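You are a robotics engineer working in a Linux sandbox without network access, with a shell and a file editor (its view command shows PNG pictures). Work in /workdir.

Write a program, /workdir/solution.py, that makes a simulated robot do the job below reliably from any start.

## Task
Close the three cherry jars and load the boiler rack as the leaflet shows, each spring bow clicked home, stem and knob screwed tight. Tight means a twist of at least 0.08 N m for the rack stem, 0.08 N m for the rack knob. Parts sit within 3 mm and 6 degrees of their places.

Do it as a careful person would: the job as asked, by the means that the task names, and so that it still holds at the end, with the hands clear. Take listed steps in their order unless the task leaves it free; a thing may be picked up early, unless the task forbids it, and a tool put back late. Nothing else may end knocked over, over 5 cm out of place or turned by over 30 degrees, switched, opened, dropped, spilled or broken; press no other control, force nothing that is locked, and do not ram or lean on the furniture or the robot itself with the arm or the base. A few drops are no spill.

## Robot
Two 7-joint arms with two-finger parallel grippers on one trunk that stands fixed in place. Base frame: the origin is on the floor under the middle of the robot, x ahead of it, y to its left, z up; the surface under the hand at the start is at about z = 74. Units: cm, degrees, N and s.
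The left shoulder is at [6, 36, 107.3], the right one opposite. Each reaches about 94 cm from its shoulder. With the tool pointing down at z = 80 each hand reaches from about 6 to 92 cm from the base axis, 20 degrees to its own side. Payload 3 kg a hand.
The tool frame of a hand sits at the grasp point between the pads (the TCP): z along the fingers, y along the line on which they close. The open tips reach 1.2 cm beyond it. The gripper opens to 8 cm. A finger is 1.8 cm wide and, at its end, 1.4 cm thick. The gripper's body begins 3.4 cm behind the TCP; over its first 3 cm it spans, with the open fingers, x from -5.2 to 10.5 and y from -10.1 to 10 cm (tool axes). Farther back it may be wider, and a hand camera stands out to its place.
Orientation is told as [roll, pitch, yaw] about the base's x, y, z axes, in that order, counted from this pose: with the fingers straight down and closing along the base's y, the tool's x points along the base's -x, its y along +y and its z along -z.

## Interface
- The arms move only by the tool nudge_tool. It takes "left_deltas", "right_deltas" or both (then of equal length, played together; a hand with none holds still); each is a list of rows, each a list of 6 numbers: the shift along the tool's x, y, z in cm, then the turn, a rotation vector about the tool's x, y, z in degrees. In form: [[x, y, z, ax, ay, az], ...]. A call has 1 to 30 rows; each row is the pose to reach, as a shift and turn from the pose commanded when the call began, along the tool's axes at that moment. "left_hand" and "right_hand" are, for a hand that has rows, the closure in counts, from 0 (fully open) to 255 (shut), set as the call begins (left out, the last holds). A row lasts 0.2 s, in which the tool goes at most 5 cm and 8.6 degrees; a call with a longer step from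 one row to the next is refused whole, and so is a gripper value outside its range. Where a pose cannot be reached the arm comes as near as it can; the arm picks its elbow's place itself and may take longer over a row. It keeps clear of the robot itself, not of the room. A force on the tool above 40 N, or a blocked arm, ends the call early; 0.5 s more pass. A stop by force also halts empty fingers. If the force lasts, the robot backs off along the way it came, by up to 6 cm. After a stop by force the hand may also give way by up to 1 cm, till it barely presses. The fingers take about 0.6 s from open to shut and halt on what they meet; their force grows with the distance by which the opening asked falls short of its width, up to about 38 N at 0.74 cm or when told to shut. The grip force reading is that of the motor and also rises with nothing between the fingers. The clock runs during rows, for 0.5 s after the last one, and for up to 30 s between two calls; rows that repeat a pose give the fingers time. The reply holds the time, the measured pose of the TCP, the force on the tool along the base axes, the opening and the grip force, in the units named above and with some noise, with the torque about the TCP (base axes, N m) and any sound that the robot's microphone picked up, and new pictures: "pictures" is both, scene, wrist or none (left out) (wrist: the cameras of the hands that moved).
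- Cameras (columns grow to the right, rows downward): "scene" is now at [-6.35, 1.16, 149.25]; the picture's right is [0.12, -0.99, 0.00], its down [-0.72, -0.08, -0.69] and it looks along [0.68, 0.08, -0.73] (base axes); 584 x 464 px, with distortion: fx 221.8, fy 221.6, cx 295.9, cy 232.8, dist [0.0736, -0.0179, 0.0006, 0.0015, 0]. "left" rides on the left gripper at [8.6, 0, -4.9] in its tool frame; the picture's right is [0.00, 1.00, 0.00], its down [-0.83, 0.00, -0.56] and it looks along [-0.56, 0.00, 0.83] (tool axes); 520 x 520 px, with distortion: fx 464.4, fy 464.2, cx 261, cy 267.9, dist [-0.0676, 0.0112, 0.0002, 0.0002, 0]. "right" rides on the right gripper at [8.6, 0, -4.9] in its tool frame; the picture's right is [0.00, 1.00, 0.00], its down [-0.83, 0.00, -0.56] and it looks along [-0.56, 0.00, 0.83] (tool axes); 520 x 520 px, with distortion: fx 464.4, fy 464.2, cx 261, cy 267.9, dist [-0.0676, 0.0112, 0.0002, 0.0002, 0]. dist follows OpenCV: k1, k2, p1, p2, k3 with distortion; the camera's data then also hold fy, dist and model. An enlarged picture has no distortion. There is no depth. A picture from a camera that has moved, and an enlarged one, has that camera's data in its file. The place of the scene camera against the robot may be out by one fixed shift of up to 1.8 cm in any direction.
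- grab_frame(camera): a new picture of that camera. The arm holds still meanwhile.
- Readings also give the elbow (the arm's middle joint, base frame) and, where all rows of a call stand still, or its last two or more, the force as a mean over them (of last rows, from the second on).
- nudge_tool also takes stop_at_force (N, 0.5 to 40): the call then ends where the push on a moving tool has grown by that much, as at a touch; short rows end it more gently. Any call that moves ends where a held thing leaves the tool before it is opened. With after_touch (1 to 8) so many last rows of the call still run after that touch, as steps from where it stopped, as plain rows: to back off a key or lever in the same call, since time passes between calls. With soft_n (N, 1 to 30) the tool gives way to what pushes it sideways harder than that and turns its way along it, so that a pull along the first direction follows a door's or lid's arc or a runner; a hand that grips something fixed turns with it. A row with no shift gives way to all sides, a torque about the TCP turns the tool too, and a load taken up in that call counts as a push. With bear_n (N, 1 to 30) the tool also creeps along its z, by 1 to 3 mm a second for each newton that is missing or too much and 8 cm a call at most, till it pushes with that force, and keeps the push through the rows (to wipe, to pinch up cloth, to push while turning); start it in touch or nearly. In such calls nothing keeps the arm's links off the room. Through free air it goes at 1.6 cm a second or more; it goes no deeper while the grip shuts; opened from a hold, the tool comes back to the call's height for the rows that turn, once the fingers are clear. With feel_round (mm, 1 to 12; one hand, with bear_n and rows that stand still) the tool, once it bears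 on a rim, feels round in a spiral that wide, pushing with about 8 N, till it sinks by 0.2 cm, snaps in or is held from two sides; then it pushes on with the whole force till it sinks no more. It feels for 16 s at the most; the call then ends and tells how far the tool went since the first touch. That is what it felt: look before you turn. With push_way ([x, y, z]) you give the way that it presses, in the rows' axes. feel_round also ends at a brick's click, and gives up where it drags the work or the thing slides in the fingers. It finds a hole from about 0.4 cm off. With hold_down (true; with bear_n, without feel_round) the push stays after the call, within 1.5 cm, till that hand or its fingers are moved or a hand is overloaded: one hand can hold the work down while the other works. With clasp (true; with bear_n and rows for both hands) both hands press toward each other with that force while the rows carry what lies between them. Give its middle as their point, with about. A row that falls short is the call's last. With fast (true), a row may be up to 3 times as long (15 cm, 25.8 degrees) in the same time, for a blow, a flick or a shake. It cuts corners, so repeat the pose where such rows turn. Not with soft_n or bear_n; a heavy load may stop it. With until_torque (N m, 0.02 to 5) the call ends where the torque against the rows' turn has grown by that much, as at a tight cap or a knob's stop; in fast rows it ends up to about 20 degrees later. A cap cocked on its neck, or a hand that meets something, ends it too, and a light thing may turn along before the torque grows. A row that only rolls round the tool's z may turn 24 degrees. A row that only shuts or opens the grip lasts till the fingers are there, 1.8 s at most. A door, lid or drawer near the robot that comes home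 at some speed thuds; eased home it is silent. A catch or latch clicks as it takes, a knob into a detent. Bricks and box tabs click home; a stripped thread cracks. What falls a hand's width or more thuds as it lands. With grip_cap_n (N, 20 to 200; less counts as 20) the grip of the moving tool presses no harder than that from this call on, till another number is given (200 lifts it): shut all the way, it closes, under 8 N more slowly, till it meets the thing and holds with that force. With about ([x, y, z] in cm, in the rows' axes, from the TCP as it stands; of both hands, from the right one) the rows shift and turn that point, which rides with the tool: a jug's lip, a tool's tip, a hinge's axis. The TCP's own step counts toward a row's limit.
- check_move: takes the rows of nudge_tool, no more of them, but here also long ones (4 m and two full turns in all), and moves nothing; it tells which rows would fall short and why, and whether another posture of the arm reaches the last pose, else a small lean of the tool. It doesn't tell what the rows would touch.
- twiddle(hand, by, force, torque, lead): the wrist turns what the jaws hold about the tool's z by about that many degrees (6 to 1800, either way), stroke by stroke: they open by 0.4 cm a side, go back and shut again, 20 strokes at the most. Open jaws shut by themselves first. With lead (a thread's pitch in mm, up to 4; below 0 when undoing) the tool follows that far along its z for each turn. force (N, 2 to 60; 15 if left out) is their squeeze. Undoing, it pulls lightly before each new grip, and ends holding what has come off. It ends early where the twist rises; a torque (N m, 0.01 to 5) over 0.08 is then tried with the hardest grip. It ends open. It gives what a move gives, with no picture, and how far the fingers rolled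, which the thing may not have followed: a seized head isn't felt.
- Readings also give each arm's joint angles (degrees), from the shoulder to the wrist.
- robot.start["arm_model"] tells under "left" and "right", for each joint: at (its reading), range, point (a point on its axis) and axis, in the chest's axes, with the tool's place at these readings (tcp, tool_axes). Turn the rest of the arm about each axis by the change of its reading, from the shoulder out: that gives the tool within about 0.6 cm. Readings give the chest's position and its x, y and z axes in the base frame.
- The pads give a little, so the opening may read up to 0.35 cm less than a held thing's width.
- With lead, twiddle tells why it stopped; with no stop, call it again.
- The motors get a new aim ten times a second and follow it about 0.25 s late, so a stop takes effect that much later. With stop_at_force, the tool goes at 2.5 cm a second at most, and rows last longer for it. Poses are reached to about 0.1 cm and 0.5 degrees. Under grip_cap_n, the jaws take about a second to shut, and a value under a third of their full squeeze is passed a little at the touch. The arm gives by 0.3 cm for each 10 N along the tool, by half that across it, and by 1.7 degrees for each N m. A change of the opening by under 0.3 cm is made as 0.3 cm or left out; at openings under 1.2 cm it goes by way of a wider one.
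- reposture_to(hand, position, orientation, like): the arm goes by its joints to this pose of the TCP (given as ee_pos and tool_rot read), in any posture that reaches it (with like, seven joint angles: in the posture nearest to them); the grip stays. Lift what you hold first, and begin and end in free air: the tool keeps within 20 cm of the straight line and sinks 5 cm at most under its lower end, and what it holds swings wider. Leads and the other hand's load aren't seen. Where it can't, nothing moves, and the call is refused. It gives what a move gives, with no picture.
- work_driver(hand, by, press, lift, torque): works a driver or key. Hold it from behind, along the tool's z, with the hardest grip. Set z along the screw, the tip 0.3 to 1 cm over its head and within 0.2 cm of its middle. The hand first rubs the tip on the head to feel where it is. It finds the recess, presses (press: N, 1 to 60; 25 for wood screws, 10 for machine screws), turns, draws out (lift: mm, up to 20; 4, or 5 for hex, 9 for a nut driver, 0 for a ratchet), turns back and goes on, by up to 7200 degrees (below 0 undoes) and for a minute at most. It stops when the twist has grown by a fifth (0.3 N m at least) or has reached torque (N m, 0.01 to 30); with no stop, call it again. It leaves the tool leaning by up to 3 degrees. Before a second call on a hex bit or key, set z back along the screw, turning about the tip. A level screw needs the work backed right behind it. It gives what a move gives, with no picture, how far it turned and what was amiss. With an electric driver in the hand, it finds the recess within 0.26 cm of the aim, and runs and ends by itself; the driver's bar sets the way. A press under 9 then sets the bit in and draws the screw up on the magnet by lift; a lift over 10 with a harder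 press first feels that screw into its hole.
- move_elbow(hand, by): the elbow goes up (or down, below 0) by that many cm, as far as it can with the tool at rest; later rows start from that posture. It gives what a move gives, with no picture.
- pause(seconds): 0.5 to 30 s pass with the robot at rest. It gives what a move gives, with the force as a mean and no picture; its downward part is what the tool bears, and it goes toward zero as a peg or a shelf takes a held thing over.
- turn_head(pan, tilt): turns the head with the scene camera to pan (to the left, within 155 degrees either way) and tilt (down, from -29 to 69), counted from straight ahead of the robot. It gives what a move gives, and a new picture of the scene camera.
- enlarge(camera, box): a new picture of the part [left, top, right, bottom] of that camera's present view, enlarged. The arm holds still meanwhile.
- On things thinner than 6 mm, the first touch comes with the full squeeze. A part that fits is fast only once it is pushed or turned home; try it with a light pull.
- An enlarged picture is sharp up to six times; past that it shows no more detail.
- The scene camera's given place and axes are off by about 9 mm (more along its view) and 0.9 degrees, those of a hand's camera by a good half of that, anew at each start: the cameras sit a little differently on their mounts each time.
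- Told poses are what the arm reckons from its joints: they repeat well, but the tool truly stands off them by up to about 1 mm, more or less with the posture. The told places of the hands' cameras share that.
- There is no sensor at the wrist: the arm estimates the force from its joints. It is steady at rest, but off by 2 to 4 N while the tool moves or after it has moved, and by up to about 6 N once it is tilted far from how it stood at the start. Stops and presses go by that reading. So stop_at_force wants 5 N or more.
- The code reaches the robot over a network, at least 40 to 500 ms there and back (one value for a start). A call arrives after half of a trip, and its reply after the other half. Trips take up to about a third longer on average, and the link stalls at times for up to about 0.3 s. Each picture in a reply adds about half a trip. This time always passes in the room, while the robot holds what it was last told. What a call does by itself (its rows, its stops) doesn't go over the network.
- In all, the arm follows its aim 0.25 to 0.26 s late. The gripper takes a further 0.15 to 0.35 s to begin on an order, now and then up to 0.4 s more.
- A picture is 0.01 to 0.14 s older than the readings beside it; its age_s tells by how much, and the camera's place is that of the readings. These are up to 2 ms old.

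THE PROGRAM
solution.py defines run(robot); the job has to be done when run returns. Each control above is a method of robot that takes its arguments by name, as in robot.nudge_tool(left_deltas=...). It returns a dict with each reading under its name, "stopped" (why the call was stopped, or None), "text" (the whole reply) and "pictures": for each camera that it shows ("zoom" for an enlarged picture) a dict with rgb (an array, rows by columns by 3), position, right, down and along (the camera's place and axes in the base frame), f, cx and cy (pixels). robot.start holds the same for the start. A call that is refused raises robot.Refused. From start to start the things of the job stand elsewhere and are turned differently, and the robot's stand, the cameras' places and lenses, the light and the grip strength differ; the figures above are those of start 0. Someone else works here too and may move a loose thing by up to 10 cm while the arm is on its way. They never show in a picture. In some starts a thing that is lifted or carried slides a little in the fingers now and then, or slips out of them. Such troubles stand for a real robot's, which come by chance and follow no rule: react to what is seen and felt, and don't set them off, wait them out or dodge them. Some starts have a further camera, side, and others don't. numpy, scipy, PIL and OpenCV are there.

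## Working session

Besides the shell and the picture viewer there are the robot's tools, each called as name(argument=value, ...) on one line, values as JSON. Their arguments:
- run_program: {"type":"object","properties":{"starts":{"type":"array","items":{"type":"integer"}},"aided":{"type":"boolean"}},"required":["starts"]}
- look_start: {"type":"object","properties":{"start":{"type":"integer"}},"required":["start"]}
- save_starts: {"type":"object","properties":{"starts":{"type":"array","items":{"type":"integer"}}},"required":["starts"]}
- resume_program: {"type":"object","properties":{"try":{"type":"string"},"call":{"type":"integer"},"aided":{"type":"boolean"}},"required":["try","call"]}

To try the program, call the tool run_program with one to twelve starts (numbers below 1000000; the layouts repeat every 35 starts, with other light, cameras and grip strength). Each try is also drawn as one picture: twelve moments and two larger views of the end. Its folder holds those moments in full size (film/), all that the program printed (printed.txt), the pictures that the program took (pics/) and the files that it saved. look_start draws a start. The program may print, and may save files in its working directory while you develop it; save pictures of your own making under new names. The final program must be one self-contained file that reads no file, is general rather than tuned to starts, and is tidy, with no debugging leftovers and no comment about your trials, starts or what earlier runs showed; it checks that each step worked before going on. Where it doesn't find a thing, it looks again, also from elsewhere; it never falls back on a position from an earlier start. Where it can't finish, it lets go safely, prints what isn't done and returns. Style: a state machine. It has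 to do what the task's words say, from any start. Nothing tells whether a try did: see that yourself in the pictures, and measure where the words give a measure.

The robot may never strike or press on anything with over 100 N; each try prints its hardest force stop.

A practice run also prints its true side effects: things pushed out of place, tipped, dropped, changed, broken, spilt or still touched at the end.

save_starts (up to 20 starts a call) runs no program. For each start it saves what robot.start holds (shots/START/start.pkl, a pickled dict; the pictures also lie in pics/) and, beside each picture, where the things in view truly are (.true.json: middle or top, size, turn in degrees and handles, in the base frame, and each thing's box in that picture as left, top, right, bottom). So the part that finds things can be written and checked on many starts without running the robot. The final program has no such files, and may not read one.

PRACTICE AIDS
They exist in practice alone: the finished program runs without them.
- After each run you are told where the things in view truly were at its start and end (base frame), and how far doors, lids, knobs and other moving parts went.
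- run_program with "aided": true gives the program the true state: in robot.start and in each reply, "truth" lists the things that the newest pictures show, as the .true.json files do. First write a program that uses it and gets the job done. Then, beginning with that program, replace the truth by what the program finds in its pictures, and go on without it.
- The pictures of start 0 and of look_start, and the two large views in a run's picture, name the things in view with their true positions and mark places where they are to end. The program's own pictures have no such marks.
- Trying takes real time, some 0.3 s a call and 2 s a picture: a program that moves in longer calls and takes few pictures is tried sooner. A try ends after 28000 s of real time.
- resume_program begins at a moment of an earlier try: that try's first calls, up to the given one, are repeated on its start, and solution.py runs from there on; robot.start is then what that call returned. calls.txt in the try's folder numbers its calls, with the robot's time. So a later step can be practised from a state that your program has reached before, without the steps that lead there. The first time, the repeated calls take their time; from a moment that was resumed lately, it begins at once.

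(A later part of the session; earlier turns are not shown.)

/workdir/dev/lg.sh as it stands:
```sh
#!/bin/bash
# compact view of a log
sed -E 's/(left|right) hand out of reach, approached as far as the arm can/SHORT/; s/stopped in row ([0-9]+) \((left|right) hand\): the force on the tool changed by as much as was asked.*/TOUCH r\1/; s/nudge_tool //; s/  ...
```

```bash
cd /workdir; cat dev/src/p3_arms.py dev/src/p4_world.py
```

```text
# ------------------------------------------------------------------------------------------------
# Arms
# ------------------------------------------------------------------------------------------------

FLANGE, WRIST_OFFSET, UPPER_ARM, FOREARM, FOREARM_KINK = 21.07, 8.8, 32.7, 39.3, 12.1
NEAREST, FARTHEST = 26.0, 71.3  # from the shoulder to the wrist
ROLL_SPAN = 152.0               # of the last joint, either way from its middle
PARK_JOINTS = [-30, -27, -24, 133, -11, 73, 10]
Posture = namedtuple("Posture", "span roll bend wrist forearm elbow")


class Arm:
    """One arm: where it is, what it can reach, and its moves."""

    def __init__(self, robot, name):
        self.robot, self.name = robot, name
        self.side = 1 if name == "left" else -1
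        model = robot.start["arm_model"][name]
        self.shoulder = np.add(robot.start["chest position"], model["point"][0])
        self.mid_roll = self.side * np.mean(model["range"][6])
        self.park = move(*self.shoulder) @ move(az=58 * self.side) @ move(42, 0, 7) @ DOWN
        self.bias = np.eye(4)  # from the tool's told pose to the one that its camera's implies
        self.read(robot.start)
        self.aim = self.pose
        picture = robot.start["pictures"][name]
        self.mount = inv(self.pose) @ camera_pose(picture)
        self.frame = [0, 0, *picture["rgb"].shape[1::-1]]
        self.camera_error = np.eye(4)
        self.emptied = False  # whether something has slipped out since the jaws were last set

    def read(self, reply):
        self.reply = reply
        turn = Rotation.from_euler("xyz", reply[self.name + "_tool_rot"], degrees=True)
        self.pose = (move(*reply[self.name + "_ee_pos"], *turn.as_rotvec(degrees=True))
                     @ DOWN @ self.bias)
        self.width = reply[self.name + "_width"]
        self.joints = np.array(reply[self.name + "_joint angles"])
        self.roll = self.side * self.joints[6]

    def look(self):
        picture = self.robot.enlarge(camera=self.name, box=self.frame)["pictures"]["zoom"]
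        change = inv(self.pose) @ camera_pose(picture) @ inv(self.mount)
        self.pose, self.aim, self.bias = np.array([self.pose, self.aim, self.bias]) @ change
        view = View.of(picture, self.camera_error)
        view.screens = self.fingers()
        return view

    def fingers(self):
        return [(FINGER, self.pose @ move(az=turn) @ move(y=self.width / 2)) for turn in (0, 180)]

    def parked(self):
        return norm(origin(self.pose - self.park)) < 3

    # What the arm can reach

    def posture(self, tools):
        """The arm's posture, elbow up, at these tool poses."""
        along = tools[..., :3, 2]
        flange = origin(tools) - FLANGE * along
        reach = flange - self.shoulder
        depth = dot(reach, along)
        span = np.hypot(depth, norm(reach - depth[..., None] * along, axis=-1) - WRIST_OFFSET)
        cosine = (FOREARM ** 2 + span ** 2 - UPPER_ARM ** 2) / (2 * FOREARM * span)
        dip, forearm = np.arccos(np.clip(cosine, -1, 1))[..., None], reach
        for _ in range(4):
            outward = unit(forearm - dot(forearm, along)[..., None] * along)
            wrist = flange - WRIST_OFFSET * outward
            line = unit(wrist - self.shoulder)
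            upward = unit(UP - line[..., 2:] * line)
            from_elbow, forearm = (np.cos(angle) * line - np.sin(angle) * upward
                                   for angle in (dip, dip + np.radians(FOREARM_KINK)))
        roll = np.degrees(np.arctan2(-dot(outward, tools[..., :3, 1]),
                                     -dot(outward, tools[..., :3, 0])))
        bend = np.degrees(np.arccos(dot(forearm, along)))
        return Posture(span, wrap(roll - self.mid_roll), bend, wrist, forearm,
                       wrist - FOREARM * from_elbow)

    def strain(self, tools):
        """How near the arm is to a limit at these poses: 0 is at ease, inf is out of reach."""
        posture = self.posture(tools)
        slack = np.stack([(FARTHEST - posture.span) / 3, (posture.span - NEAREST) / 6,
                          (ROLL_SPAN - np.abs(posture.roll)) / 20, (posture.bend - 20) / 18,
                          (norm(posture.wrist - self.shoulder * [1, -1, 1], axis=-1) - 30) / 6])
        costs = (np.clip(1 - slack, 0, 1) ** 2).sum(0) + (posture.span - 50).clip(0) / 40
        return np.where(slack.min(0) < 0, np.inf, costs)

    # Paths

    def polar(self, tool, roll):
        """A pose as radius, bearing and height about the shoulder, lean (2) and twist."""
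        x, y, z = origin(tool) - self.shoulder
        bearing = np.degrees(np.arctan2(y, x))
        local = move(az=-bearing) @ tool
        swing = unit(np.cross(-UP, local[:3, 2])) * np.degrees(np.arccos(-local[2, 2].clip(-1, 1)))
        twist = heading(move(0, 0, 0, *-swing) @ local @ DOWN)
        return np.array([np.hypot(x, y), bearing, z, *swing[:2], roll + wrap(twist - roll)])

    def from_polar(self, values):
        radius, bearing, z, lean_x, lean_y, twist = values.T
        return (move(*self.shoulder, az=bearing) @ move(radius, 0, z, lean_x, lean_y)
                @ move(az=twist) @ DOWN)

    def route(self, goal, height):
        """Three runs of poses: up to a height, round the shoulder, and down to the goal."""
        first = self.polar(self.aim, self.roll)
        last = self.polar(goal, self.mid_roll + self.posture(goal).roll)
        corners = np.array([first, first, last, last])
        corners[1:3, 2] = np.maximum(corners[1:3, 2], height - self.shoulder[2])
        counts = norm(np.diff(corners, axis=0) * [1, 1.2, 1, .5, .5, .5], axis=1).astype(int) + 1
        values = np.vstack([np.linspace(a, b, count + 1)[1:]
                            for a, b, count in zip(corners, corners[1:], counts)])
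        for _ in range(3):
            span = self.posture(self.from_polar(values[:-1])).span
            values[:-1, 0] -= span - np.clip(span, NEAREST - 1, FARTHEST + 0.2)
        return np.split(self.from_polar(values), np.cumsum(counts)[:2])

    def lifted(self, rise):
        """The pose that much higher up, or as far up as the arm reaches."""
        rise = np.clip(self.park[2, 3] - self.aim[2, 3], 0, rise)
        poses = move(z=np.linspace(0, rise, 8)) @ self.aim
        return poses[np.argmax(np.append(self.posture(poses[1:]).span, np.inf) > FARTHEST)]

    def line(self, goal):
        """Poses along the straight line to the goal."""
        whole = steps_of(inv(self.aim) @ goal)
        count = int(norm(whole * [5, 5, 5, 1, 1, 1])) + 1
        return self.aim @ motion(np.linspace(0, 1, count + 1)[1:, None] * whole)

    # Moves

    def send(self, poses, **options):
        """One call through these poses. Returns whether it ended at a touch that was asked for."""
        rows = steps_of(self.bias @ inv(self.aim) @ poses @ inv(self.bias)).tolist()
        self.read(self.robot.nudge_tool(**{self.name + "_deltas": rows}, **options))
        stopped = self.reply["stopped"] or ""
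        short = any("out of reach" in key for key in self.reply)
        self.emptied |= "left the tool" in stopped
        if stopped or short or "bear_n" in options:
            self.aim = self.pose
        else:
            # Rows count from the commanded pose, which the readings give only roughly.
            slack = np.repeat([0.08, 0.3], 3)
            off = 0.7 * steps_of(inv(self.pose) @ poses[-1])
            self.aim = self.pose @ motion(off.clip(-slack, slack))
        if short:
            raise Snag(f"the {self.name} arm fell short")
        if stopped and "as was asked" not in stopped:
            raise Snag(stopped)
        return bool(stopped)

    def follow(self, path, pace=4.3, **options):
        """Go along a path at up to `pace` cm a row, starting and ending gently."""
        path = np.concatenate([self.line(path[0]), path[1:]])
        steps = steps_of(inv(np.concatenate([[self.aim], path[:-1]])) @ path)
        costs = np.maximum(norm(steps[:, :3], axis=1) / pace, norm(steps[:, 3:], axis=1) / 6.8)
        total, picks, spent = costs.sum(), [], 0.0
        for index, (done, cost) in enumerate(zip(np.cumsum(costs), costs)):
            allowed = min(1.0, 0.45 + 0.5 * min(done, total - done))
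            if spent and spent + cost > allowed:
                picks.append(index - 1)
                spent = 0.0
            spent += cost
        rows = path[picks + [-1, -1]]
        while len(rows):
            turned = norm(steps_of(inv(self.aim) @ rows[:30])[:, 3:], axis=1)
            count = int(np.argmax(np.append(turned, np.inf) > 110))
            if self.send(rows[:count], **options):
                return True
            rows = rows[count:]
        return False

    def slide(self, goal, **options):
        return self.follow(self.line(goal), **options)

    def grip(self, opening):
        counts = int(np.clip(round(255 * (1 - opening / 8)), 0, 255))
        self.emptied = False
        self.send(np.array([self.aim] * 3), **{self.name + "_hand": counts})

    def raise_elbow(self):
        """Bring the arm back to the posture that `posture` reckons with."""
        sag = self.posture(self.pose).elbow[2] - self.reply[self.name + "_elbow"][2]
        if sag > 3:
            self.read(self.robot.move_elbow(hand=self.name, by=float(sag)))
            self.aim = self.pose

    def unwind(self):
        """Go to the parking place by the joints, from high up, which undoes a twisted posture."""
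        turn = Rotation.from_matrix((self.park @ DOWN)[:3, :3]).as_euler("xyz", degrees=True)
        self.read(self.robot.reposture_to(hand=self.name, position=origin(self.park).tolist(),
                                          orientation=turn.tolist(), like=PARK_JOINTS))
        self.aim = self.pose

    def twiddle(self, **options):
        self.read(self.robot.twiddle(hand=self.name, **options))
        self.aim = self.pose
        return self.reply["stopped"] or ""


# ------------------------------------------------------------------------------------------------
# What stands where, and the room that it leaves for the hands
# ------------------------------------------------------------------------------------------------

Sought = namedtuple("Sought", "count support colour rests")
ON_TABLE = move(z=TABLE_Z)
# What to look for and in which order, how clear a find has to be, and how each thing rests.
SOUGHT = {
    LEAFLET: Sought(1, 0.33, 0.5, [ON_TABLE]),
    BOWL: Sought(1, 0.36, 0.5, [ON_TABLE]),
    RACK: Sought(1, 0.42, 0.7, [ON_TABLE]),
    THERMOMETER: Sought(1, 0.45, 0.15, [ON_TABLE @ PEGS[1]]),
    KNOB: Sought(1, 0.62, 0.4, [ON_TABLE @ PEGS[1]]),
    HOLDER: Sought(1, 0.3, 0, []),
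    STEM: Sought(1, 0.35, 0, []),
    JAR: Sought(3, 0.42, 0.2, [ON_TABLE]),
    RING: Sought(3, 0.5, 0.55, [ON_TABLE @ RING_STANDS[1]]),
    TRAY: Sought(1, 0.3, 0, []),
    LID: Sought(3, 0.5, 0.45, [ON_TABLE @ LID_STANDS[1]]),
    STAND: Sought(1, 0.45, 0.45, [ON_TABLE]),
    BOW: Sought(3, 0.48, 0.3, [ON_TABLE @ move(z=0.6, ax=90)]),
}
NEAR = [0.15, 0.15, 0.1, 1.5, 1.5, 1.5]


class Thing:
    """A shape at a pose that is known to within `doubt`; it moves along with its carrier."""

    def __init__(self, shape, pose, doubt):
        self.shape, self.doubt = shape, doubt
        self.reviewed = self.done = False
        self.carrier, self.local = None, pose

    @property
    def pose(self):
        return self.carrier.pose @ self.local if self.carrier else self.local

    @pose.setter
    def pose(self, pose):
        self.local = inv(self.carrier.pose) @ pose if self.carrier else pose

    def attach(self, carrier):
        pose, self.carrier = self.pose, carrier
        self.pose = pose

    def in_hand(self):
        return isinstance(self.carrier, Arm)

    def middle(self):
        return place(self.pose, (self.shape.low + self.shape.high) / 2)[0]

    def points(self):
        return place(self.pose, self.shape.skin)


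def box_gaps(points, low, high):
    """How far points lie outside a box; below 0 inside it."""
    beyond = np.maximum(low - points, points - high)
    return norm(beyond.clip(0), axis=-1) + np.minimum(beyond.max(-1), 0)


def hand_gaps(points, opening):
    """How far points, in the tool's frame, lie outside the hand and its wrist."""
    mirrored = np.column_stack([points[:, 0], np.abs(points[:, 1]), points[:, 2]])
    boxes = [box_gaps(mirrored, *box) for box in (*FINGER_BOXES + [0, opening / 2, 0], *HAND_BOXES)]
    wrist = np.hypot((norm(points[:, :2], axis=1) - WRIST_RADIUS).clip(0),
                     (points[:, 2] - WRIST_START).clip(0))
    return np.min([*boxes, wrist], axis=0)


def crowding(gaps):
    """The cost of coming this close to something. The hand is rounder than its boxes."""
    costs = (1.2 / np.maximum(gaps, 0.15) - 0.48).clip(0) + 40 * (0.15 - gaps).clip(0)
    return np.where(gaps < -0.5, np.inf, costs)


class World:
    def __init__(self, things=()):
        self.things = list(things)

    def all(self, shape):
        return [thing for thing in self.things if thing.shape is shape]

    def missing(self, shape):
        return SOUGHT[shape].count - len(self.all(shape))

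    def screens(self, behind=None):
        return [(thing.shape, thing.pose) for thing in self.things if thing is not behind]

    def points(self, but):
        return np.vstack([thing.points() for thing in self.things if thing is not but])

    def held_by(self, arm):
        return next((thing for thing in self.things if thing.carrier is arm), None)

    def to_do(self, shape):
        """The parts of a kind that are not yet in place, less any on which another one leans."""
        parts = [part for part in self.all(shape) if not part.done]
        parts.sort(key=lambda part: part.points()[:, 2].max())
        return [part for index, part in enumerate(parts)
                if all(cKDTree(part.points()).query(upper.points())[0].min() > 0.7
                       for upper in parts[index + 1:])]

    # Finding things

    def hints(self, shape):
        """Where a shape may be, going by the things that belong with it."""
        loose = {kind: [thing.pose for thing in self.all(kind) if not thing.carrier]
                 for kind in SOUGHT}
        if shape is HOLDER:
            ways = [(knob, origin(other - knob)) for knob in loose[KNOB]
                    for other in loose[THERMOMETER] if apart(knob, other) < 9]
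            return [move(*origin(knob), az=np.degrees(np.arctan2(way[1], way[0]))) @ inv(PEGS[1])
                    for knob, way in ways]
        if shape is TRAY and len(loose[RING]) == 3:
            return [min(loose[RING], key=lambda ring: apart(ring, np.mean(loose[RING], axis=0)))
                    @ inv(RING_STANDS[1])]
        fixture, places = {STEM: (HOLDER, PEGS[:1]), KNOB: (HOLDER, PEGS[1:2]),
                           THERMOMETER: (HOLDER, PEGS[2:]), RING: (TRAY, RING_STANDS),
                           LID: (TRAY, LID_STANDS), BOW: (STAND, SADDLES)}.get(shape, (RACK, []))
        return [pose @ local for pose in loose[fixture] for local in places]

    def overlaps(self, shape, pose):
        """Whether a shape would take up the room of a thing that is known already."""
        fixtures = [TRAY, HOLDER] + [STAND] * bool(shape is BOW and lean(pose) < 30)
        others = [thing.points() for thing in self.things if thing.shape not in fixtures]
        if not others or shape in fixtures:
            return False
        gaps = cKDTree(np.vstack(others)).query(place(pose, shape.skin), distance_upper_bound=1)[0]
        return np.mean(gaps < 0.6) > 0.2

    def discover(self, view, low, high, doubt):
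        """Add the missing things that a view shows between two corners."""
        for shape, sought in SOUGHT.items():
            if not self.missing(shape):
                continue
            fits = [fit(view, shape, hint, [2, 2, 0, 0, 0, 12], self.screens())
                    for hint in self.hints(shape)]
            if shape is BOW:  # its colours are those of a bow on the bare table
                fits = [found._replace(colour=1) for found in fits]
            for rest in sought.rests:
                fits += find(view, shape, rest, low, high, self.screens(), self.missing(shape) + 3)
            for found in sorted(fits, key=lambda found: -found.support * found.colour ** 0.5):
                if (self.missing(shape) and found.support > sought.support and found.share > 0.4
                        and found.colour >= sought.colour and not self.overlaps(shape, found.pose)):
                    self.things.append(Thing(shape, found.pose, doubt))

    def share(self, view, thing):
        """How much of a thing a view should show."""
        return sight(view, thing.shape, thing.pose, self.screens(thing)).share

    def measure(self, view, thing, spans, pivot=None):
        """Move a thing to where a view shows it, and say whether it does.

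        A thing that is known well stays about where it is, unless it clearly fits better elsewhere.
        """
        screens = self.screens(thing)
        found = fit(view, thing.shape, thing.pose, spans, screens, pivot)
        if thing.doubt < 0.2:
            near = fit(view, thing.shape, thing.pose, np.minimum(spans, NEAR), screens, pivot)
            found = near if near.support > 0.85 * found.support else found
        bare_rim = thing.shape is RING and found.colour < 0.1  # a jar's has the edges of a ring
        if bare_rim or found.support < 0.75 * SOUGHT[thing.shape].support or found.share < 0.05:
            return False
        thing.pose = found.pose
        return True

    def turn_over(self, view, part):
        """Correct a lid on the table that a close view shows the other way up, and say if so."""
        if part.shape is not LID or part.middle()[2] > TABLE_Z + 0.9:
            return False
        kept, turned = (fit(view, LID, pose, [0.3, 0.3, 0.2, 3, 3, 0], self.screens(part))
                        for pose in (part.pose, part.pose @ move(z=LID.high[2], ax=180)))
        if turned.support < kept.support + 0.08:
            return False
        part.pose = turned.pose
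        return True

    def refresh(self, view):
        """Measure the things in doubt that are well in view."""
        for thing in self.things:
            share = 0.25 if thing.shape is LEAFLET else 0.6
            if (thing.doubt > 0.2 and sight(view, thing.shape, thing.pose).share > share
                    and self.share(view, thing) > 0.2
                    and self.measure(view, thing, [thing.doubt + 1] * 2 + [0, 0, 0, 10])):
                thing.doubt = 0.1
                thing.done = thing.done and norm(origin(thing.local)[:2]) < 0.4

    def unsettle(self, point):
        """Put in doubt the things near a point that lie loose."""
        for thing in self.things:
            above = [other for other in self.things if other.done and other.carrier is thing.carrier
                     and other.pose[2, 3] > thing.pose[2, 3]]
            loose = not thing.done or (thing.shape in (RING, LID) and not above)
            if loose and not thing.in_hand() and norm((thing.middle() - point)[:2]) < 20:
                thing.doubt, thing.reviewed = max(thing.doubt, 0.5), False

    # Keeping clear of them

    def gaps(self, arm, tools, opening, part=None, at=None):
        """How near the arm comes to anything at each tool pose.

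        The hand works on `part`, at the pose `at`; what lies right below that is not in the way.
        """
        others = [thing for thing in self.things if thing is not part and thing.carrier is not arm]
        points = np.vstack([thing.points() for thing in others] + [[0, 0, -99]])
        doubts = np.hstack([np.full(len(thing.shape.skin), thing.doubt) for thing in others] + [0])
        if part and at[2, 3] > TABLE_Z + 1 and lean(at) < 8:
            beside = norm((points - origin(at))[:, :2], axis=1) > min(part.shape.radius, 2.9) + 0.15
            beside |= points[:, 2] > place(at, part.shape.skin)[:, 2].max()
            points, doubts = points[beside], doubts[beside]
        load = None if part else self.held_by(arm)
        corners = np.vstack([grid(*box.T) for box in HAND_BOXES])
        tips = grid([-0.9, 0.9], [-opening / 2 - 1.4, opening / 2 + 1.4], [1.2])
        posture, gaps = arm.posture(tools), []
        for tool, wrist, forearm in zip(tools, posture.wrist, posture.forearm):
            body, tip = (place(tool, each)[:, 2].min() for each in (corners, tips))
            hanging = place(tool @ load.local, load.shape.hull)[:, 2] if load else ()
            floor = min(body, tip, *hanging)
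            near = (points[:, 2] + doubts > floor - 3) & (norm(points - origin(tool), axis=1) < 40)
            local = place(inv(tool), points[near])
            each = [hand_gaps(local, opening)]
            each += [norm(points[near] - wrist + back * forearm, axis=1) - 8 for back in (0, 12)]
            if load:
                each += [box_gaps(place(inv(load.local), local), load.shape.low, load.shape.high)]
            gaps.append(min((np.min(each, axis=0) - doubts[near]).min(initial=9), body - TABLE_Z,
                            9 if tip > TABLE_Z - 0.3 else -1))
        return np.array(gaps)

    def effort(self, arm, tools, opening, part=None, at=None):
        """The cost of holding the tool at each pose: inf where it is out of reach or of room."""
        flat = tools.reshape(-1, 4, 4)
        costs = np.maximum(arm.strain(flat), arm.strain(move(z=5) @ flat))
        costs[flat[:, 2, 2] > -0.4] = np.inf
        fine = np.isfinite(costs)
        costs[fine] += crowding(self.gaps(arm, flat[fine], opening, part, at))
        return costs.reshape(tools.shape[:-2])

    def inside(self, points, but):
        """How many of the points lie inside things other than one."""
        return np.sum([shape.contains(place(inv(at), points)) for shape, at in self.screens(but)])

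    def hidden(self, points, eyes, behind=None):
        """The share of the points that is hidden from each eye."""
        starts, ends = np.tile(points, (len(eyes), 1)), np.repeat(eyes, len(points), axis=0)
        hidden = np.zeros(len(starts), bool)
        for shape, pose in self.screens(behind):
            hidden |= shape.hides(place(inv(pose), starts), place(inv(pose), ends))
        return hidden.reshape(-1, len(points)).mean(1)
```

```bash
cd /workdir; for s in 224 210 213 227 233 215; do echo "=== $s"; grep -nE "PLAN|push_free|DROP|NO LAY|SNAG|Snag|STATE (push|let_go)" runs/041_start$s/log.txt | dev/lg.sh | head -60; cat runs/041_start$s/printed.txt | cut -c1-160; done
```

```text
=== 224
48: PLAN stem at [66.91 24.03 76.] left cost=.2 tilt=0 roll=-120 i=7 
53: DROP stem
70:[93] t=268.3 push_free
85: PLAN stem at [64.14 30.27 74.87] left cost=14.3 tilt=30 roll=86 i=55 DETOUR
109: PLAN stem at [41. 4.57 74.84] left cost=7.1 tilt=31 roll=15 i=15 DETOUR
137: PLAN stem at [45.34 24.09 74.88] right cost=.6 tilt=0 roll=-97 i=2 handover
162: PLAN thermometer at [69.48 37.71 76.] left cost=.4 tilt=0 roll=43 i=0 
167: DROP thermometer
179:[279] t=969.3 push_free
190: PLAN thermometer at [69.66 19.99 74.48] left cost=20.3 tilt=1 roll=69 i=28 DETOUR
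219: PLAN thermometer at [53.45 -1.43 74.54] right cost=1.1 tilt=1 roll=-117 i=2 handover
carry: toppled on purpose
carry: toppled on purpose
The jars are closed, the rack is loaded.
=== 210
46: PLAN stem at [65.67 25.34 76.] left cost=.1 tilt=0 roll=115 i=0 
51: DROP stem
65:[87] t=273.2 push_free
77: PLAN stem at [70.23 41.7 74.89] left cost=16.8 tilt=1 roll=-110 i=56 DETOUR
100: PLAN stem at [42.71 -20.17 74.88] left cost=.4 tilt=1 roll=105 i=3 handover
123: PLAN thermometer at [72.39 37.64 76.] left cost=.9 tilt=0 roll=44 i=0 
143: PLAN thermometer at [76.43 33.79 76.] left cost=.3 tilt=0 roll=47 i=0 
152: PLAN thermometer at [76.11 34.62 76.] left cost=.3 tilt=4 roll=-130 i=12 
157: DROP thermometer
170: PLAN thermometer at [63.35 27.99 74.46] left cost=20.5 tilt=29 roll=97 i=69 DETOUR
188:[275] t=1045.9 push_free
199: PLAN thermometer at [59.45 21.56 74.45] left cost=5.9 tilt=1 roll=112 i=55 DETOUR
220: PLAN thermometer at [70.77 50.79 74.53] left cost=.3 tilt=1 roll=79 i=3 handover
carry: toppled on purpose
locate: the thermometer isn't where it was
carry: toppled on purpose
grasp: the fingers missed the thermometer
The jars are closed, the rack is loaded.
=== 213
49: PLAN stem at [58.01 29.72 76.] left cost=.1 tilt=0 roll=-84 i=8 
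54: DROP stem
72:[95] t=276.2 push_free
84: PLAN stem at [61.45 36.51 75.33] left cost=13.7 tilt=31 roll=78 i=56 DETOUR
106: PLAN stem at [60.63 35.92 75.25] left cost=29.7 tilt=30 roll=78 i=56 DETOUR
127: PLAN stem at [59.34 34.75 74.91] left cost=14.4 tilt=30 roll=75 i=56 DETOUR
156: PLAN stem at [56.82 34.71 74.87] left cost=31.5 tilt=30 roll=72 i=56 DETOUR
carry: toppled on purpose
grasp: the fingers missed the stem
grasp: the fingers missed the stem
carry: stopped in row 2 (left hand): the held thing left the tool; the commanded pose is now the measured one
grasp: stopped in row 2 (left hand): the held thing left the tool; the commanded pose is now the measured one
Not in place: 1 x stem, 1 x thermometer.
=== 227
47: PLAN stem at [77.94 27.06 76.] left cost=.5 tilt=0 roll=52 i=17 
53: DROP stem
69: PLAN stem at [64.98 25.26 74.83] left cost=14.5 tilt=30 roll=-1 i=30 DETOUR
93: PLAN stem at [36.36 -14.67 74.97] left cost=1.3 tilt=0 roll=12 i=3 handover
117: PLAN thermometer at [74.31 40.59 76.] left cost=1.0 tilt=0 roll=41 i=0 
122: DROP thermometer
carry: toppled on purpose
carry: toppled on purpose
No hand can get a thermometer to its place.
Not in place: 1 x thermometer.
=== 233
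44: PLAN stem at [74.76 26.82 76.] left cost=.3 tilt=0 roll=-54 i=11 
49: DROP stem
63:[84] t=238.0 push_free
80:[113] t=364.5 push_free
92: PLAN stem at [65.83 43.58 74.99] left cost=7.3 tilt=30 roll=96 i=30 DETOUR
109: PLAN stem at [40.97 20.65 74.88] right cost=.3 tilt=0 roll=-58 i=3 handover
133: PLAN thermometer at [75.09 40.8 76.] left cost=.3 tilt=0 roll=41 i=0 
151: PLAN thermometer at [75.03 40.75 76.] left cost=.3 tilt=0 roll=38 i=0 
156: DROP thermometer
172: PLAN thermometer at [81.7 27.41 74.48] left cost=11.5 tilt=1 roll=-40 i=52 DETOUR
187: PLAN thermometer at [45.61 -20.08 74.56] left cost=.3 tilt=0 roll=-78 i=1 handover
carry: toppled on purpose
grasp: stopped in row 5 (left hand): the held thing left the tool; the commanded pose is now the measured one
carry: toppled on purpose
The jars are closed, the rack is loaded.
=== 215
45: PLAN stem at [69.95 36.36 76.] left cost=.2 tilt=0 roll=41 i=17 
50: DROP stem
64:[86] t=260.7 push_free
76: PLAN stem at [73.2 43.13 75.27] left cost=8.9 tilt=30 roll=96 i=55 DETOUR
96: PLAN stem at [31.5 23.05 74.91] right cost=.9 tilt=0 roll=-64 i=2 handover
119: PLAN thermometer at [67.02 50.06 76.] left cost=.2 tilt=0 roll=32 i=0 
124: DROP thermometer
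140: PLAN thermometer at [59.29 34.79 74.66] left cost=8.8 tilt=30 roll=78 i=65 DETOUR
159: PLAN thermometer at [29.52 21.58 74.52] right cost=.9 tilt=2 roll=-65 i=2 handover
carry: toppled on purpose
carry: toppled on purpose
The jars are closed, the rack is loaded.
```

```bash
cd /workdir; cat dev/x_dev.py; sed -n 1,30p runs/041_start224/log.txt | dev/lg.sh
```

```text
# ---- development wrapper (never part of the final program) ----
import pickle,traceback,time,sys
np.set_printoptions(precision=2,suppress=True,linewidth=200)
_log=open('log.txt','w')
def log(*a): print(*a,file=_log,flush=True)
NAMES={'boiler rack':RACK,'cherry jar':JAR,'rubber ring':RING,'glass lid':LID,'spring bow':BOW,'rack stem':STEM,'rack knob':KNOB,'boiler thermometer':THERMOMETER}
class Spy:
    def __init__(s,r): s.r=r; s.start=r.start; s.Refused=r.Refused; s.n=0; s.truth=None; s.t=0; s.pic=None; s.picn=0
    def __getattr__(s,k):
        def f(**a):
            rep=getattr(s.r,k)(**a); s.n+=1; s.t=rep.get('t',s.t)
            if k=='enlarge': s.truth=rep.get('truth'); s.pic=rep['pictures']['zoom']; s.picn=s.n
            if 'left_ee_pos' in rep: CALLS.append((s.n,k,JOB.now if JOB else '',{q:rep[q] for q in rep if q.split('_')[0] in('left','right','t')}))
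            ex={q:v for q,v in rep.items() if q in('heard','fingers rolled','strokes') or 'out of reach' in q}
            if rep.get('stopped') or ex:
                h=a.get('hand') or ('left' if 'left_deltas' in a else 'right')
                log(f'   [{s.n}] {k} {h} p={rep[h+"_ee_pos"]} F={rep[h+"_ft_force"]} w={rep[h+"_width"]} q={rep[h+"_joint angles"] if any("reach" in q for q in ex) else ""}',(rep['stopped'] or '')[:90],ex or '')
            return rep
        return f
SPY=None; JOB=None; FITS=[]; CALLS=[]; WORLDS=[]
def dump_world():
    T=JOB.world.things
    WORLDS.append(dict(n=SPY.n,things=[(t.shape.name,t.pose,t.doubt,t.done,T.index(t.carrier) if t.carrier in T else getattr(t.carrier,'name',None)) for t in T],errors=[a.camera_error for a in JOB.arms]))
def truth_off(shape,pose):
    T=[t for t in SPY.truth or [] if NAMES.get(t['name']) is shape]
    if not T: return ''
    c=place(pose,{RACK:[0,0,2.35],RING:[.5,0,.1],BOW:[0,0,-.93]}.get(shape,(shape.low+shape.high)*[0,0,.5]))[0]
    t=min(T,key=lambda t:norm(c-t['centre'])); dy=heading(pose)-t['yaw']-(30 if shape is RACK else 0)
    if shape is BOW: dy=wrap(2*dy)/2
    return f"err={c-t['centre']}"+(f" dyaw={wrap(dy):.1f}" if shape.period else '')+f" tilt={lean(pose):.1f}/{t['tilt']}"
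_measure=World.measure
def measure(self,view,thing,spans,pivot=None,**k):
    global fit
    got=[]; f0=fit; before=thing.pose
    def spy(*a,**k): got.append(f0(*a,**k)); return got[-1]
    fit=spy
    try: ok=_measure(self,view,thing,spans,pivot,**k)
    finally: fit=f0
    f=next((g for g in got if norm(g.pose-thing.pose)<1e-6),got[0]); held=isinstance(thing.carrier,Arm)
    FITS.append(dict(n=SPY.picn,state=JOB.now,shape=thing.shape.name,guess=before,spans=spans,pivot=pivot,pose=f.pose,support=f.support,ok=ok,camera=view.camera,held=held,
        screens=[(s.name,p) for s,p in self.screens(thing)],fingers=[p for s,p in view.screens],truth=SPY.truth))
    log(f"   [{SPY.picn}] {'held ' if held else ''}{thing.shape.name} {'ok' if ok else 'FAIL'} sup={f.support:.2f}{'/'.join(['']+['%.2f'%g.support for g in got if g is not f])}{'W' if len(got)>1 and f is got[0] else ''} sh={f.share:.2f} moved={origin(f.pose-before)} {truth_off(thing.shape,f.pose)}")
    return ok
World.measure=measure
_fs=find_stray
def find_stray(views,shape,known,spot,reach,seats,homes,hunches):
    t=time.process_time(); p,m=_fs(views,shape,known,spot,reach,seats,homes,hunches)
    FITS.append(dict(stray=shape.name,views=[dict(n=v.n,camera=v.camera,fingers=[q for _,q in v.screens]) for v in views],known=[(s.name,q) for s,q in known],spot=spot,reach=reach,seats=seats,homes=homes,pose=p,merit=m,truth=SPY.truth))
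    log(f'   [{SPY.picn}] STRAY {shape.name} spot={spot[:2].round()} r={reach} m={m:.2f} at={origin(p)} up={p[2,2]:.2f} {truth_off(shape,p)} ({time.process_time()-t:.0f}s)'); return p,m
_ce=camera_error
def camera_error(views,poses):
    r=_ce(views,poses); log('   calib',steps_of(r[0]),'misfit %.3f'%r[2],truth_off(RACK,r[1])); FITS.append(dict(calib=[(v.n,p) for v,p in zip(views,poses)],error=r[0])); return r
_re=Arm.raise_elbow
def raise_elbow(self):
    g=lambda:(self.posture(self.pose).elbow-self.reply[self.name+'_elbow'],self.posture(self.pose).roll+self.mid_roll-self.roll); a=g(); n=SPY.n; p=self.pose; _re(self)
    if SPY.n>n: log(f'   [{SPY.n}] elbow {self.name} off {a[0]} roll {a[1]:.0f} -> {g()[0]} {g()[1]:.0f} moved {steps_of(inv(p)@self.pose)}')
Arm.raise_elbow=raise_elbow
_look=Arm.look
def look(self):
    v=_look(self); v.n=SPY.picn; return v
Arm.look=look
def _wrap(name):
    f=getattr(Job,name)
    def g(self):
        self.now=name; t=time.process_time(); log(f'[{SPY.n}] t={SPY.t} {name}')
        if name=='choose': dump_world()
        r=f(self)
        if name=='choose' and r in(self.locate,self.regrip):
            p=self.plan; log(f'   PLAN {p.part.shape.name} at {origin(p.part.pose)} {p.arm.name} cost={p.cost:.1f} tilt={lean(p.entry):.0f} roll={p.arm.posture(p.entry).roll:.0f} i={int(p.index[0])}', 'handover' if p.then else '' if p.seat.base else 'DETOUR')
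        if name in('survey','search'): log('   missing',[s.name for s in SOUGHT if self.world.missing(s)])
        return r
    g.__name__=name; setattr(Job,name,g)
for _n in 'survey anchor search seek follow_rack calibrate review choose locate grasp hand_over carry insert release regrip tighten check recover let_go push_free inspect unscrew put_back'.split():
    if hasattr(Job,_n): _wrap(_n)
_print=print
def print(*a,**k):
    if 'file' not in k: _print('!!',*a,file=_log,flush=True)
    _print(*a,**k)
def run(robot):
    global SPY,JOB
    SPY=Spy(robot); JOB=Job(SPY)
    try: JOB.run()
    except Exception: log(traceback.format_exc()); print('CRASH',traceback.format_exc()[-300:])
    log('cpu',time.process_time()); pickle.dump(FITS,open('fits.pkl','wb')); pickle.dump(dict(calls=CALLS,worlds=WORLDS,start={k:v for k,v in robot.start.items() if k!='truth'}),open('calls.pkl','wb'))
[0] t=0 survey
 missing []
[9] t=8.8 anchor
 [11] rack ok sup=.68 sh=1.00 mv[.66 1.14 .22] err=[-.29 .24 .27] dyaw=-.3 tilt=.0/0
[11] t=34.4 choose
[11] t=34.4 calibrate
 calib [-.15 .04 .36 -.33 .13 -.19] misfit .015 err=[-0. .09 .05] dyaw=-.2 tilt=.0/0
[24] t=67.6 choose
[24] t=67.6 calibrate
 calib [.11 -.46 .68 -.4 .89 .02] misfit .020 err=[-.05 .13 .05] dyaw=-.2 tilt=.0/0
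[39] t=112.7 choose
[39] t=112.7 review
 [41] bowl ok sup=.66 sh=1.00 mv[1.1 -.59 0.] 
[41] t=118.7 choose
[41] t=118.7 review
 [43] bow ok sup=.69 sh=1.00 mv[.51 -.42 0.] err=[.03 .1 0.] dyaw=-.1 tilt=90.0/90
 [43] bow ok sup=.75 sh=.61 mv[.51 -.21 -0.] err=[.03 .16 -0.] dyaw=-.5 tilt=90.0/90
[43] t=121.4 choose
[43] t=121.4 review
 [45] ring ok sup=.82 sh=.92 mv[.26 -.29 -0.] err=[.09 .02 -0.] dyaw=.6 tilt=.0/0
 [45] ring ok sup=.82 sh=.92 mv[.27 -.31 0.] err=[.03 .04 0.] dyaw=.1 tilt=.0/0
 [45] ring ok sup=.83 sh=.89 mv[.21 -.27 -0.] err=[.02 .08 -0.] dyaw=.7 tilt=.0/0
 [45] tray ok sup=.73 sh=.73 mv[.29 -.37 -0.] 
 [45] lid ok sup=.62 sh=1.00 mv[.36 -.32 0.] err=[.09 .12 0.] tilt=.0/0
 [45] lid ok sup=.66 sh=1.00 mv[.27 -.31 0.] err=[.01 .1 0.] tilt=.0/0
 [45] bow stand ok sup=.67 sh=.63 mv[.39 -.29 0.] 
[45] t=125.0 choose
[45] t=125.0 review
 [47] lid ok sup=.64 sh=1.00 mv[.25 -.21 0.] err=[-.06 .09 -0.] tilt=.0/0
 [47] bow ok sup=.72 sh=.42 mv[.7 -.12 -0.] err=[.15 .15 -0.] dyaw=.6 tilt=90.0/90
```

```bash
cd /workdir; echo 224; sed -n 48,225p runs/041_start224/log.txt | grep -vE "choose$|review$" | dev/lg.sh | grep -E "holder|PLAN|push_free|nudge|TOUCH|STRAY|grasp|!!" | cut -c1-170
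```

```text
224
 PLAN stem at [66.91 24.03 76.] left cost=.2 tilt=0 roll=-120 i=7 
[61] t=166.2 grasp
!! carry: toppled on purpose
 [79] holder ok sup=.70 sh=.86 mv[.01 .03 -0.] 
 [86] STRAY stem spot=[63. 26.] r=20 m=.57 at=[63.01 24.3 74.99] up=-.00 err=[.3 .08 .16] tilt=89.8/91 (18s)
 [93] STRAY stem spot=[63. 31.] r=6 m=.69 at=[62.41 24.35 74.87] up=-.00 err=[.21 .07 .07] tilt=89.9/91 (7s)
[93] t=268.3 push_free
 [103] holder ok sup=.73 sh=.85 mv[-.02 -.05 -0.] 
 [113] STRAY stem spot=[63. 31.] r=20 m=.59 at=[64.59 30.2 74.91] up=-.00 err=[.27 -.02 .08] tilt=89.8/91 (17s)
 [121] STRAY stem spot=[65. 37.] r=6 m=.68 at=[64.14 30.27 74.87] up=-.01 err=[.07 .03 .02] tilt=89.6/91 (8s)
 PLAN stem at [64.14 30.27 74.87] left cost=14.3 tilt=30 roll=86 i=55 DETOUR
[125] t=427.4 grasp
 [140] left p=[31.58, -4.51, 75.62] F=[2.3, 1.1, 1.4] w=1.38 TOUCH r8
 [154] STRAY stem spot=[36. -0.] r=20 m=.61 at=[41.06 4.56 74.81] up=-.01 err=[.39 -.11 -.03] tilt=89.7/91 (8s)
 [162] STRAY stem spot=[36. -0.] r=6 m=.62 at=[41. 4.57 74.84] up=-.01 err=[.34 -.1 -.03] tilt=89.4/91 (7s)
 PLAN stem at [41. 4.57 74.84] left cost=7.1 tilt=31 roll=15 i=15 DETOUR
[167] t=562.2 grasp
 [181] left p=[50.81, 23.98, 75.84] F=[1.1, 1.7, -.7] w=1.38 TOUCH r7
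 [188] holder ok sup=.74 sh=.86 mv[-0. .05 -0.] 
 [197] STRAY stem spot=[52. 24.] r=20 m=.49 at=[45.37 24.08 74.94] up=-.00 err=[.07 .08 .14] tilt=89.9/91 (16s)
 [205] STRAY stem spot=[52. 24.] r=6 m=.56 at=[45.34 24.09 74.88] up=-.00 err=[.04 .08 .06] tilt=89.8/91 (9s)
 PLAN stem at [45.34 24.09 74.88] right cost=.6 tilt=0 roll=-97 i=2 handover
[212] t=690.9 grasp
 [241] left p=[61.15, 7.31, 88.09] F=[-1.3, .8, -1.2] w=1.44 TOUCH r13
 PLAN thermometer at [69.48 37.71 76.] left cost=.4 tilt=0 roll=43 i=0 
[252] t=882.3 grasp
!! carry: toppled on purpose
 [264] holder ok sup=.80 sh=.91 mv[.02 -.02 -0.] 
 [272] STRAY thermometer spot=[71. 26.] r=20 m=.64 at=[71.67 23.99 74.58] up=.01 err=[.08 .06 -.02] tilt=89.3/89 (20s)
 [279] STRAY thermometer spot=[74. 33.] r=6 m=.70 at=[71.66 24.03 74.56] up=.01 err=[.07 .1 -.02] tilt=89.2/89 (10s)
[279] t=969.3 push_free
 [289] holder ok sup=.81 sh=.92 mv[.03 -.01 -0.] 
 [296] STRAY thermometer spot=[74. 32.] r=20 m=.65 at=[69.72 19.98 74.47] up=.01 err=[.07 .02 -.13] tilt=89.3/89 (19s)
 [304] STRAY thermometer spot=[75. 28.] r=6 m=.70 at=[69.66 19.99 74.48] up=.02 err=[.02 .03 -.08] tilt=89.0/89 (9s)
 PLAN thermometer at [69.66 19.99 74.48] left cost=20.3 tilt=1 roll=69 i=28 DETOUR
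[308] t=1122.5 grasp
 [320] left p=[61.17, -9.21, 75.34] F=[-.6, 2.6, -3.3] w=1.05 TOUCH r8
 [339] STRAY thermometer spot=[59. -7.] r=20 m=.52 at=[53.45 -1.38 74.63] up=.01 err=[.06 .13 0.] tilt=89.5/89 (23s)
 [346] STRAY thermometer spot=[60. -8.] r=6 m=.59 at=[53.45 -1.43 74.54] up=.01 err=[.06 .08 -.05] tilt=89.3/89 (7s)
 PLAN thermometer at [53.45 -1.43 74.54] right cost=1.1 tilt=1 roll=-117 i=2 handover
[351] t=1256.9 grasp
```

```bash
cd /workdir; echo 213; sed -n 48,225p runs/041_start213/log.txt | grep -vE "choose$|review$" | dev/lg.sh | grep -E "holder|PLAN|push_free|nudge|TOUCH|STRAY|grasp|!!" | cut -c1-170; echo 210;  sed -n 48,225p runs/041_start210/log.txt | grep -vE "choose$|review$" | dev/lg.sh | grep -E "holder|PLAN|push_free|nudge|TOUCH|STRAY|grasp|!!" | cut -c1-170; head -3 runs/041_start233/log.txt
```

```text
213
 PLAN stem at [58.01 29.72 76.] left cost=.1 tilt=0 roll=-84 i=8 
[62] t=177.0 grasp
!! carry: toppled on purpose
 [77] holder ok sup=.70 sh=.69 mv[-0. .02 0.] 
 [87] STRAY stem spot=[62. 32.] r=20 m=.73 at=[62.92 30.62 75.] up=-.00 err=[.45 .03 .2] tilt=90.0/91 (11s)
 [95] STRAY stem spot=[62. 37.] r=6 m=.69 at=[62.83 30.61 75.01] up=-.00 err=[.41 .02 .19] tilt=89.8/91 (3s)
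[95] t=276.2 push_free
 [103] holder ok sup=.72 sh=.85 mv[-.04 .04 -0.] 
 [110] STRAY stem spot=[62. 38.] r=20 m=.69 at=[61.5 36.5 75.37] up=-.01 err=[.27 .01 .52] tilt=89.6/91 (16s)
 [117] STRAY stem spot=[60. 43.] r=6 m=.69 at=[61.45 36.51 75.33] up=-.01 err=[.2 .02 .46] tilt=89.4/91 (8s)
 PLAN stem at [61.45 36.51 75.33] left cost=13.7 tilt=31 roll=78 i=56 DETOUR
[123] t=422.5 grasp
!! grasp: the fingers missed the stem
 [132] holder ok sup=.74 sh=.86 mv[-.09 -.06 -0.] 
 [141] STRAY stem spot=[60. 43.] r=20 m=.59 at=[60.84 35.89 74.91] up=.00 err=[.43 .07 .12] tilt=89.9/91 (16s)
 [148] STRAY stem spot=[60. 42.] r=6 m=.68 at=[60.63 35.92 75.25] up=-.00 err=[.21 .09 .42] tilt=89.8/91 (9s)
 PLAN stem at [60.63 35.92 75.25] left cost=29.7 tilt=30 roll=78 i=56 DETOUR
[154] t=542.9 grasp
!! grasp: the fingers missed the stem
 [163] holder ok sup=.73 sh=.84 mv[-1.74 -.23 -0.] 
 [171] STRAY stem spot=[59. 43.] r=20 m=.70 at=[59.29 34.8 75.24] up=-.00 err=[.31 -0. .42] tilt=89.9/91 (13s)
 [179] STRAY stem spot=[59. 42.] r=6 m=.74 at=[59.34 34.75 74.91] up=-.01 err=[.35 -.06 .06] tilt=89.7/91 (6s)
 PLAN stem at [59.34 34.75 74.91] left cost=14.4 tilt=30 roll=75 i=56 DETOUR
[183] t=653.3 grasp
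!! carry: stopped in row 2 (left hand): the held thing left the tool; the commanded pose is now the measured one
 [193] holder ok sup=.33 sh=.92 mv[-1.3 .28 -0.] 
 [208] STRAY stem spot=[57. 42.] r=20 m=.74 at=[56.87 34.69 74.86] up=.00 err=[.33 -.11 .06] tilt=90.0/91 (17s)
 [216] STRAY stem spot=[57. 41.] r=6 m=.77 at=[56.82 34.71 74.87] up=-.00 err=[.29 -.09 .06] tilt=89.9/91 (9s)
 PLAN stem at [56.82 34.71 74.87] left cost=31.5 tilt=30 roll=72 i=56 DETOUR
[220] t=794.0 grasp
!! grasp: stopped in row 2 (left hand): the held thing left the tool; the commanded pose is now the measured one
!! Not in place: 1 x stem, 1 x thermometer.
210
[58] t=176.6 grasp
!! carry: toppled on purpose
 [72] holder ok sup=.82 sh=.88 mv[.01 .07 -0.] 
 [79] STRAY stem spot=[67. 37.] r=20 m=.69 at=[66.99 38.68 74.87] up=-.00 err=[.12 .03 .06] tilt=89.9/91 (13s)
 [87] STRAY stem spot=[64. 33.] r=6 m=.79 at=[66.9 38.72 74.88] up=-.01 err=[.22 -.03 .04] tilt=89.7/91 (4s)
[87] t=273.2 push_free
 [95] holder ok sup=.75 sh=.86 mv[0. -.07 -0.] 
 [102] STRAY stem spot=[64. 32.] r=20 m=.67 at=[70.24 41.71 74.86] up=-.01 err=[.09 .04 -0.] tilt=89.5/91 (14s)
 [110] STRAY stem spot=[65. 37.] r=6 m=.67 at=[70.23 41.7 74.89] up=-.01 err=[.09 .02 .01] tilt=89.3/91 (8s)
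 PLAN stem at [70.23 41.7 74.89] left cost=16.8 tilt=1 roll=-110 i=56 DETOUR
[115] t=427.9 grasp
 [127] left p=[29.88, -20.0, 75.35] F=[-.6, .7, 1.2] w=1.4 TOUCH r7
 [143] STRAY stem spot=[36. -20.] r=20 m=.47 at=[42.68 -20.19 74.84] up=-.00 err=[.08 .05 .02] tilt=89.8/91 (12s)
 [155] STRAY stem spot=[36. -20.] r=6 m=.59 at=[42.71 -20.17 74.88] up=-.01 err=[.11 .07 0.] tilt=89.4/91 (8s)
 PLAN stem at [42.71 -20.17 74.88] left cost=.4 tilt=1 roll=105 i=3 handover
[159] t=575.2 grasp
 [186] right p=[58.02, 3.6, 87.98] F=[1.5, .6, .5] w=1.45 TOUCH r13
 PLAN thermometer at [72.39 37.64 76.] left cost=.9 tilt=0 roll=44 i=0 
!! locate: the thermometer isn't where it was
 [200] holder ok sup=.33 sh=.91 mv[1.18 -1.5 -0.] 
 PLAN thermometer at [76.43 33.79 76.] left cost=.3 tilt=0 roll=47 i=0 
 [214] holder ok sup=.70 sh=.87 mv[.69 -.61 -0.] 
 PLAN thermometer at [76.11 34.62 76.] left cost=.3 tilt=4 roll=-130 i=12 
[219] t=839.9 grasp
!! carry: toppled on purpose
 [232] holder ok sup=.85 sh=.92 mv[.05 .08 -0.] 
 [239] STRAY thermometer spot=[66. 30.] r=20 m=.55 at=[63.33 27.99 74.64] up=.01 err=[.06 .04 -.01] tilt=89.6/89 (12s)
 [246] STRAY thermometer spot=[70. 35.] r=6 m=.59 at=[63.35 27.99 74.46] up=.02 err=[.08 .03 -.09] tilt=89.0/89 (9s)
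 PLAN thermometer at [63.35 27.99 74.46] left cost=20.5 tilt=29 roll=97 i=69 DETOUR
[250] t=960.7 grasp
!! grasp: the fingers missed the thermometer
 [259] holder ok sup=.80 sh=.91 mv[.11 -.25 -0.] 
 [267] STRAY thermometer spot=[69. 34.] r=20 m=.48 at=[63.31 26.11 74.47] up=.01 err=[.04 .15 -.13] tilt=89.3/89 (17s)
 [275] STRAY thermometer spot=[69. 33.] r=6 m=.51 at=[63.38 26.06 74.54] up=.01 err=[.07 .12 -.07] tilt=89.4/89 (12s)
[275] t=1045.9 push_free
 [283] holder ok sup=.78 sh=.90 mv[-.02 -0. -0.] 
 [290] STRAY thermometer spot=[69. 32.] r=20 m=.59 at=[59.46 21.58 74.46] up=.01 err=[.11 .08 -.14] tilt=89.3/89 (20s)
 [298] STRAY thermometer spot=[65. 29.] r=6 m=.49 at=[59.45 21.56 74.45] up=.02 err=[.1 .06 -.11] tilt=89.0/89 (11s)
 PLAN thermometer at [59.45 21.56 74.45] left cost=5.9 tilt=1 roll=112 i=55 DETOUR
[304] t=1200.6 grasp
 [317] left p=[69.72, 49.75, 75.24] F=[-.5, 1.4, 1.9] w=1.08 TOUCH r7
 [322] holder ok sup=.81 sh=.91 mv[.04 .01 -0.] 
 [329] STRAY thermometer spot=[65. 45.] r=20 m=.66 at=[70.81 50.78 74.52] up=.01 err=[.1 .1 -.11] tilt=89.5/89 (18s)
 [337] STRAY thermometer spot=[64. 44.] r=6 m=.61 at=[70.77 50.79 74.53] up=.01 err=[.08 .08 -.07] tilt=89.3/89 (9s)
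 PLAN thermometer at [70.77 50.79 74.53] left cost=.3 tilt=1 roll=79 i=3 handover
[341] t=1322.2 grasp
[0] t=0 survey
   missing []
[9] t=9.1 anchor
```

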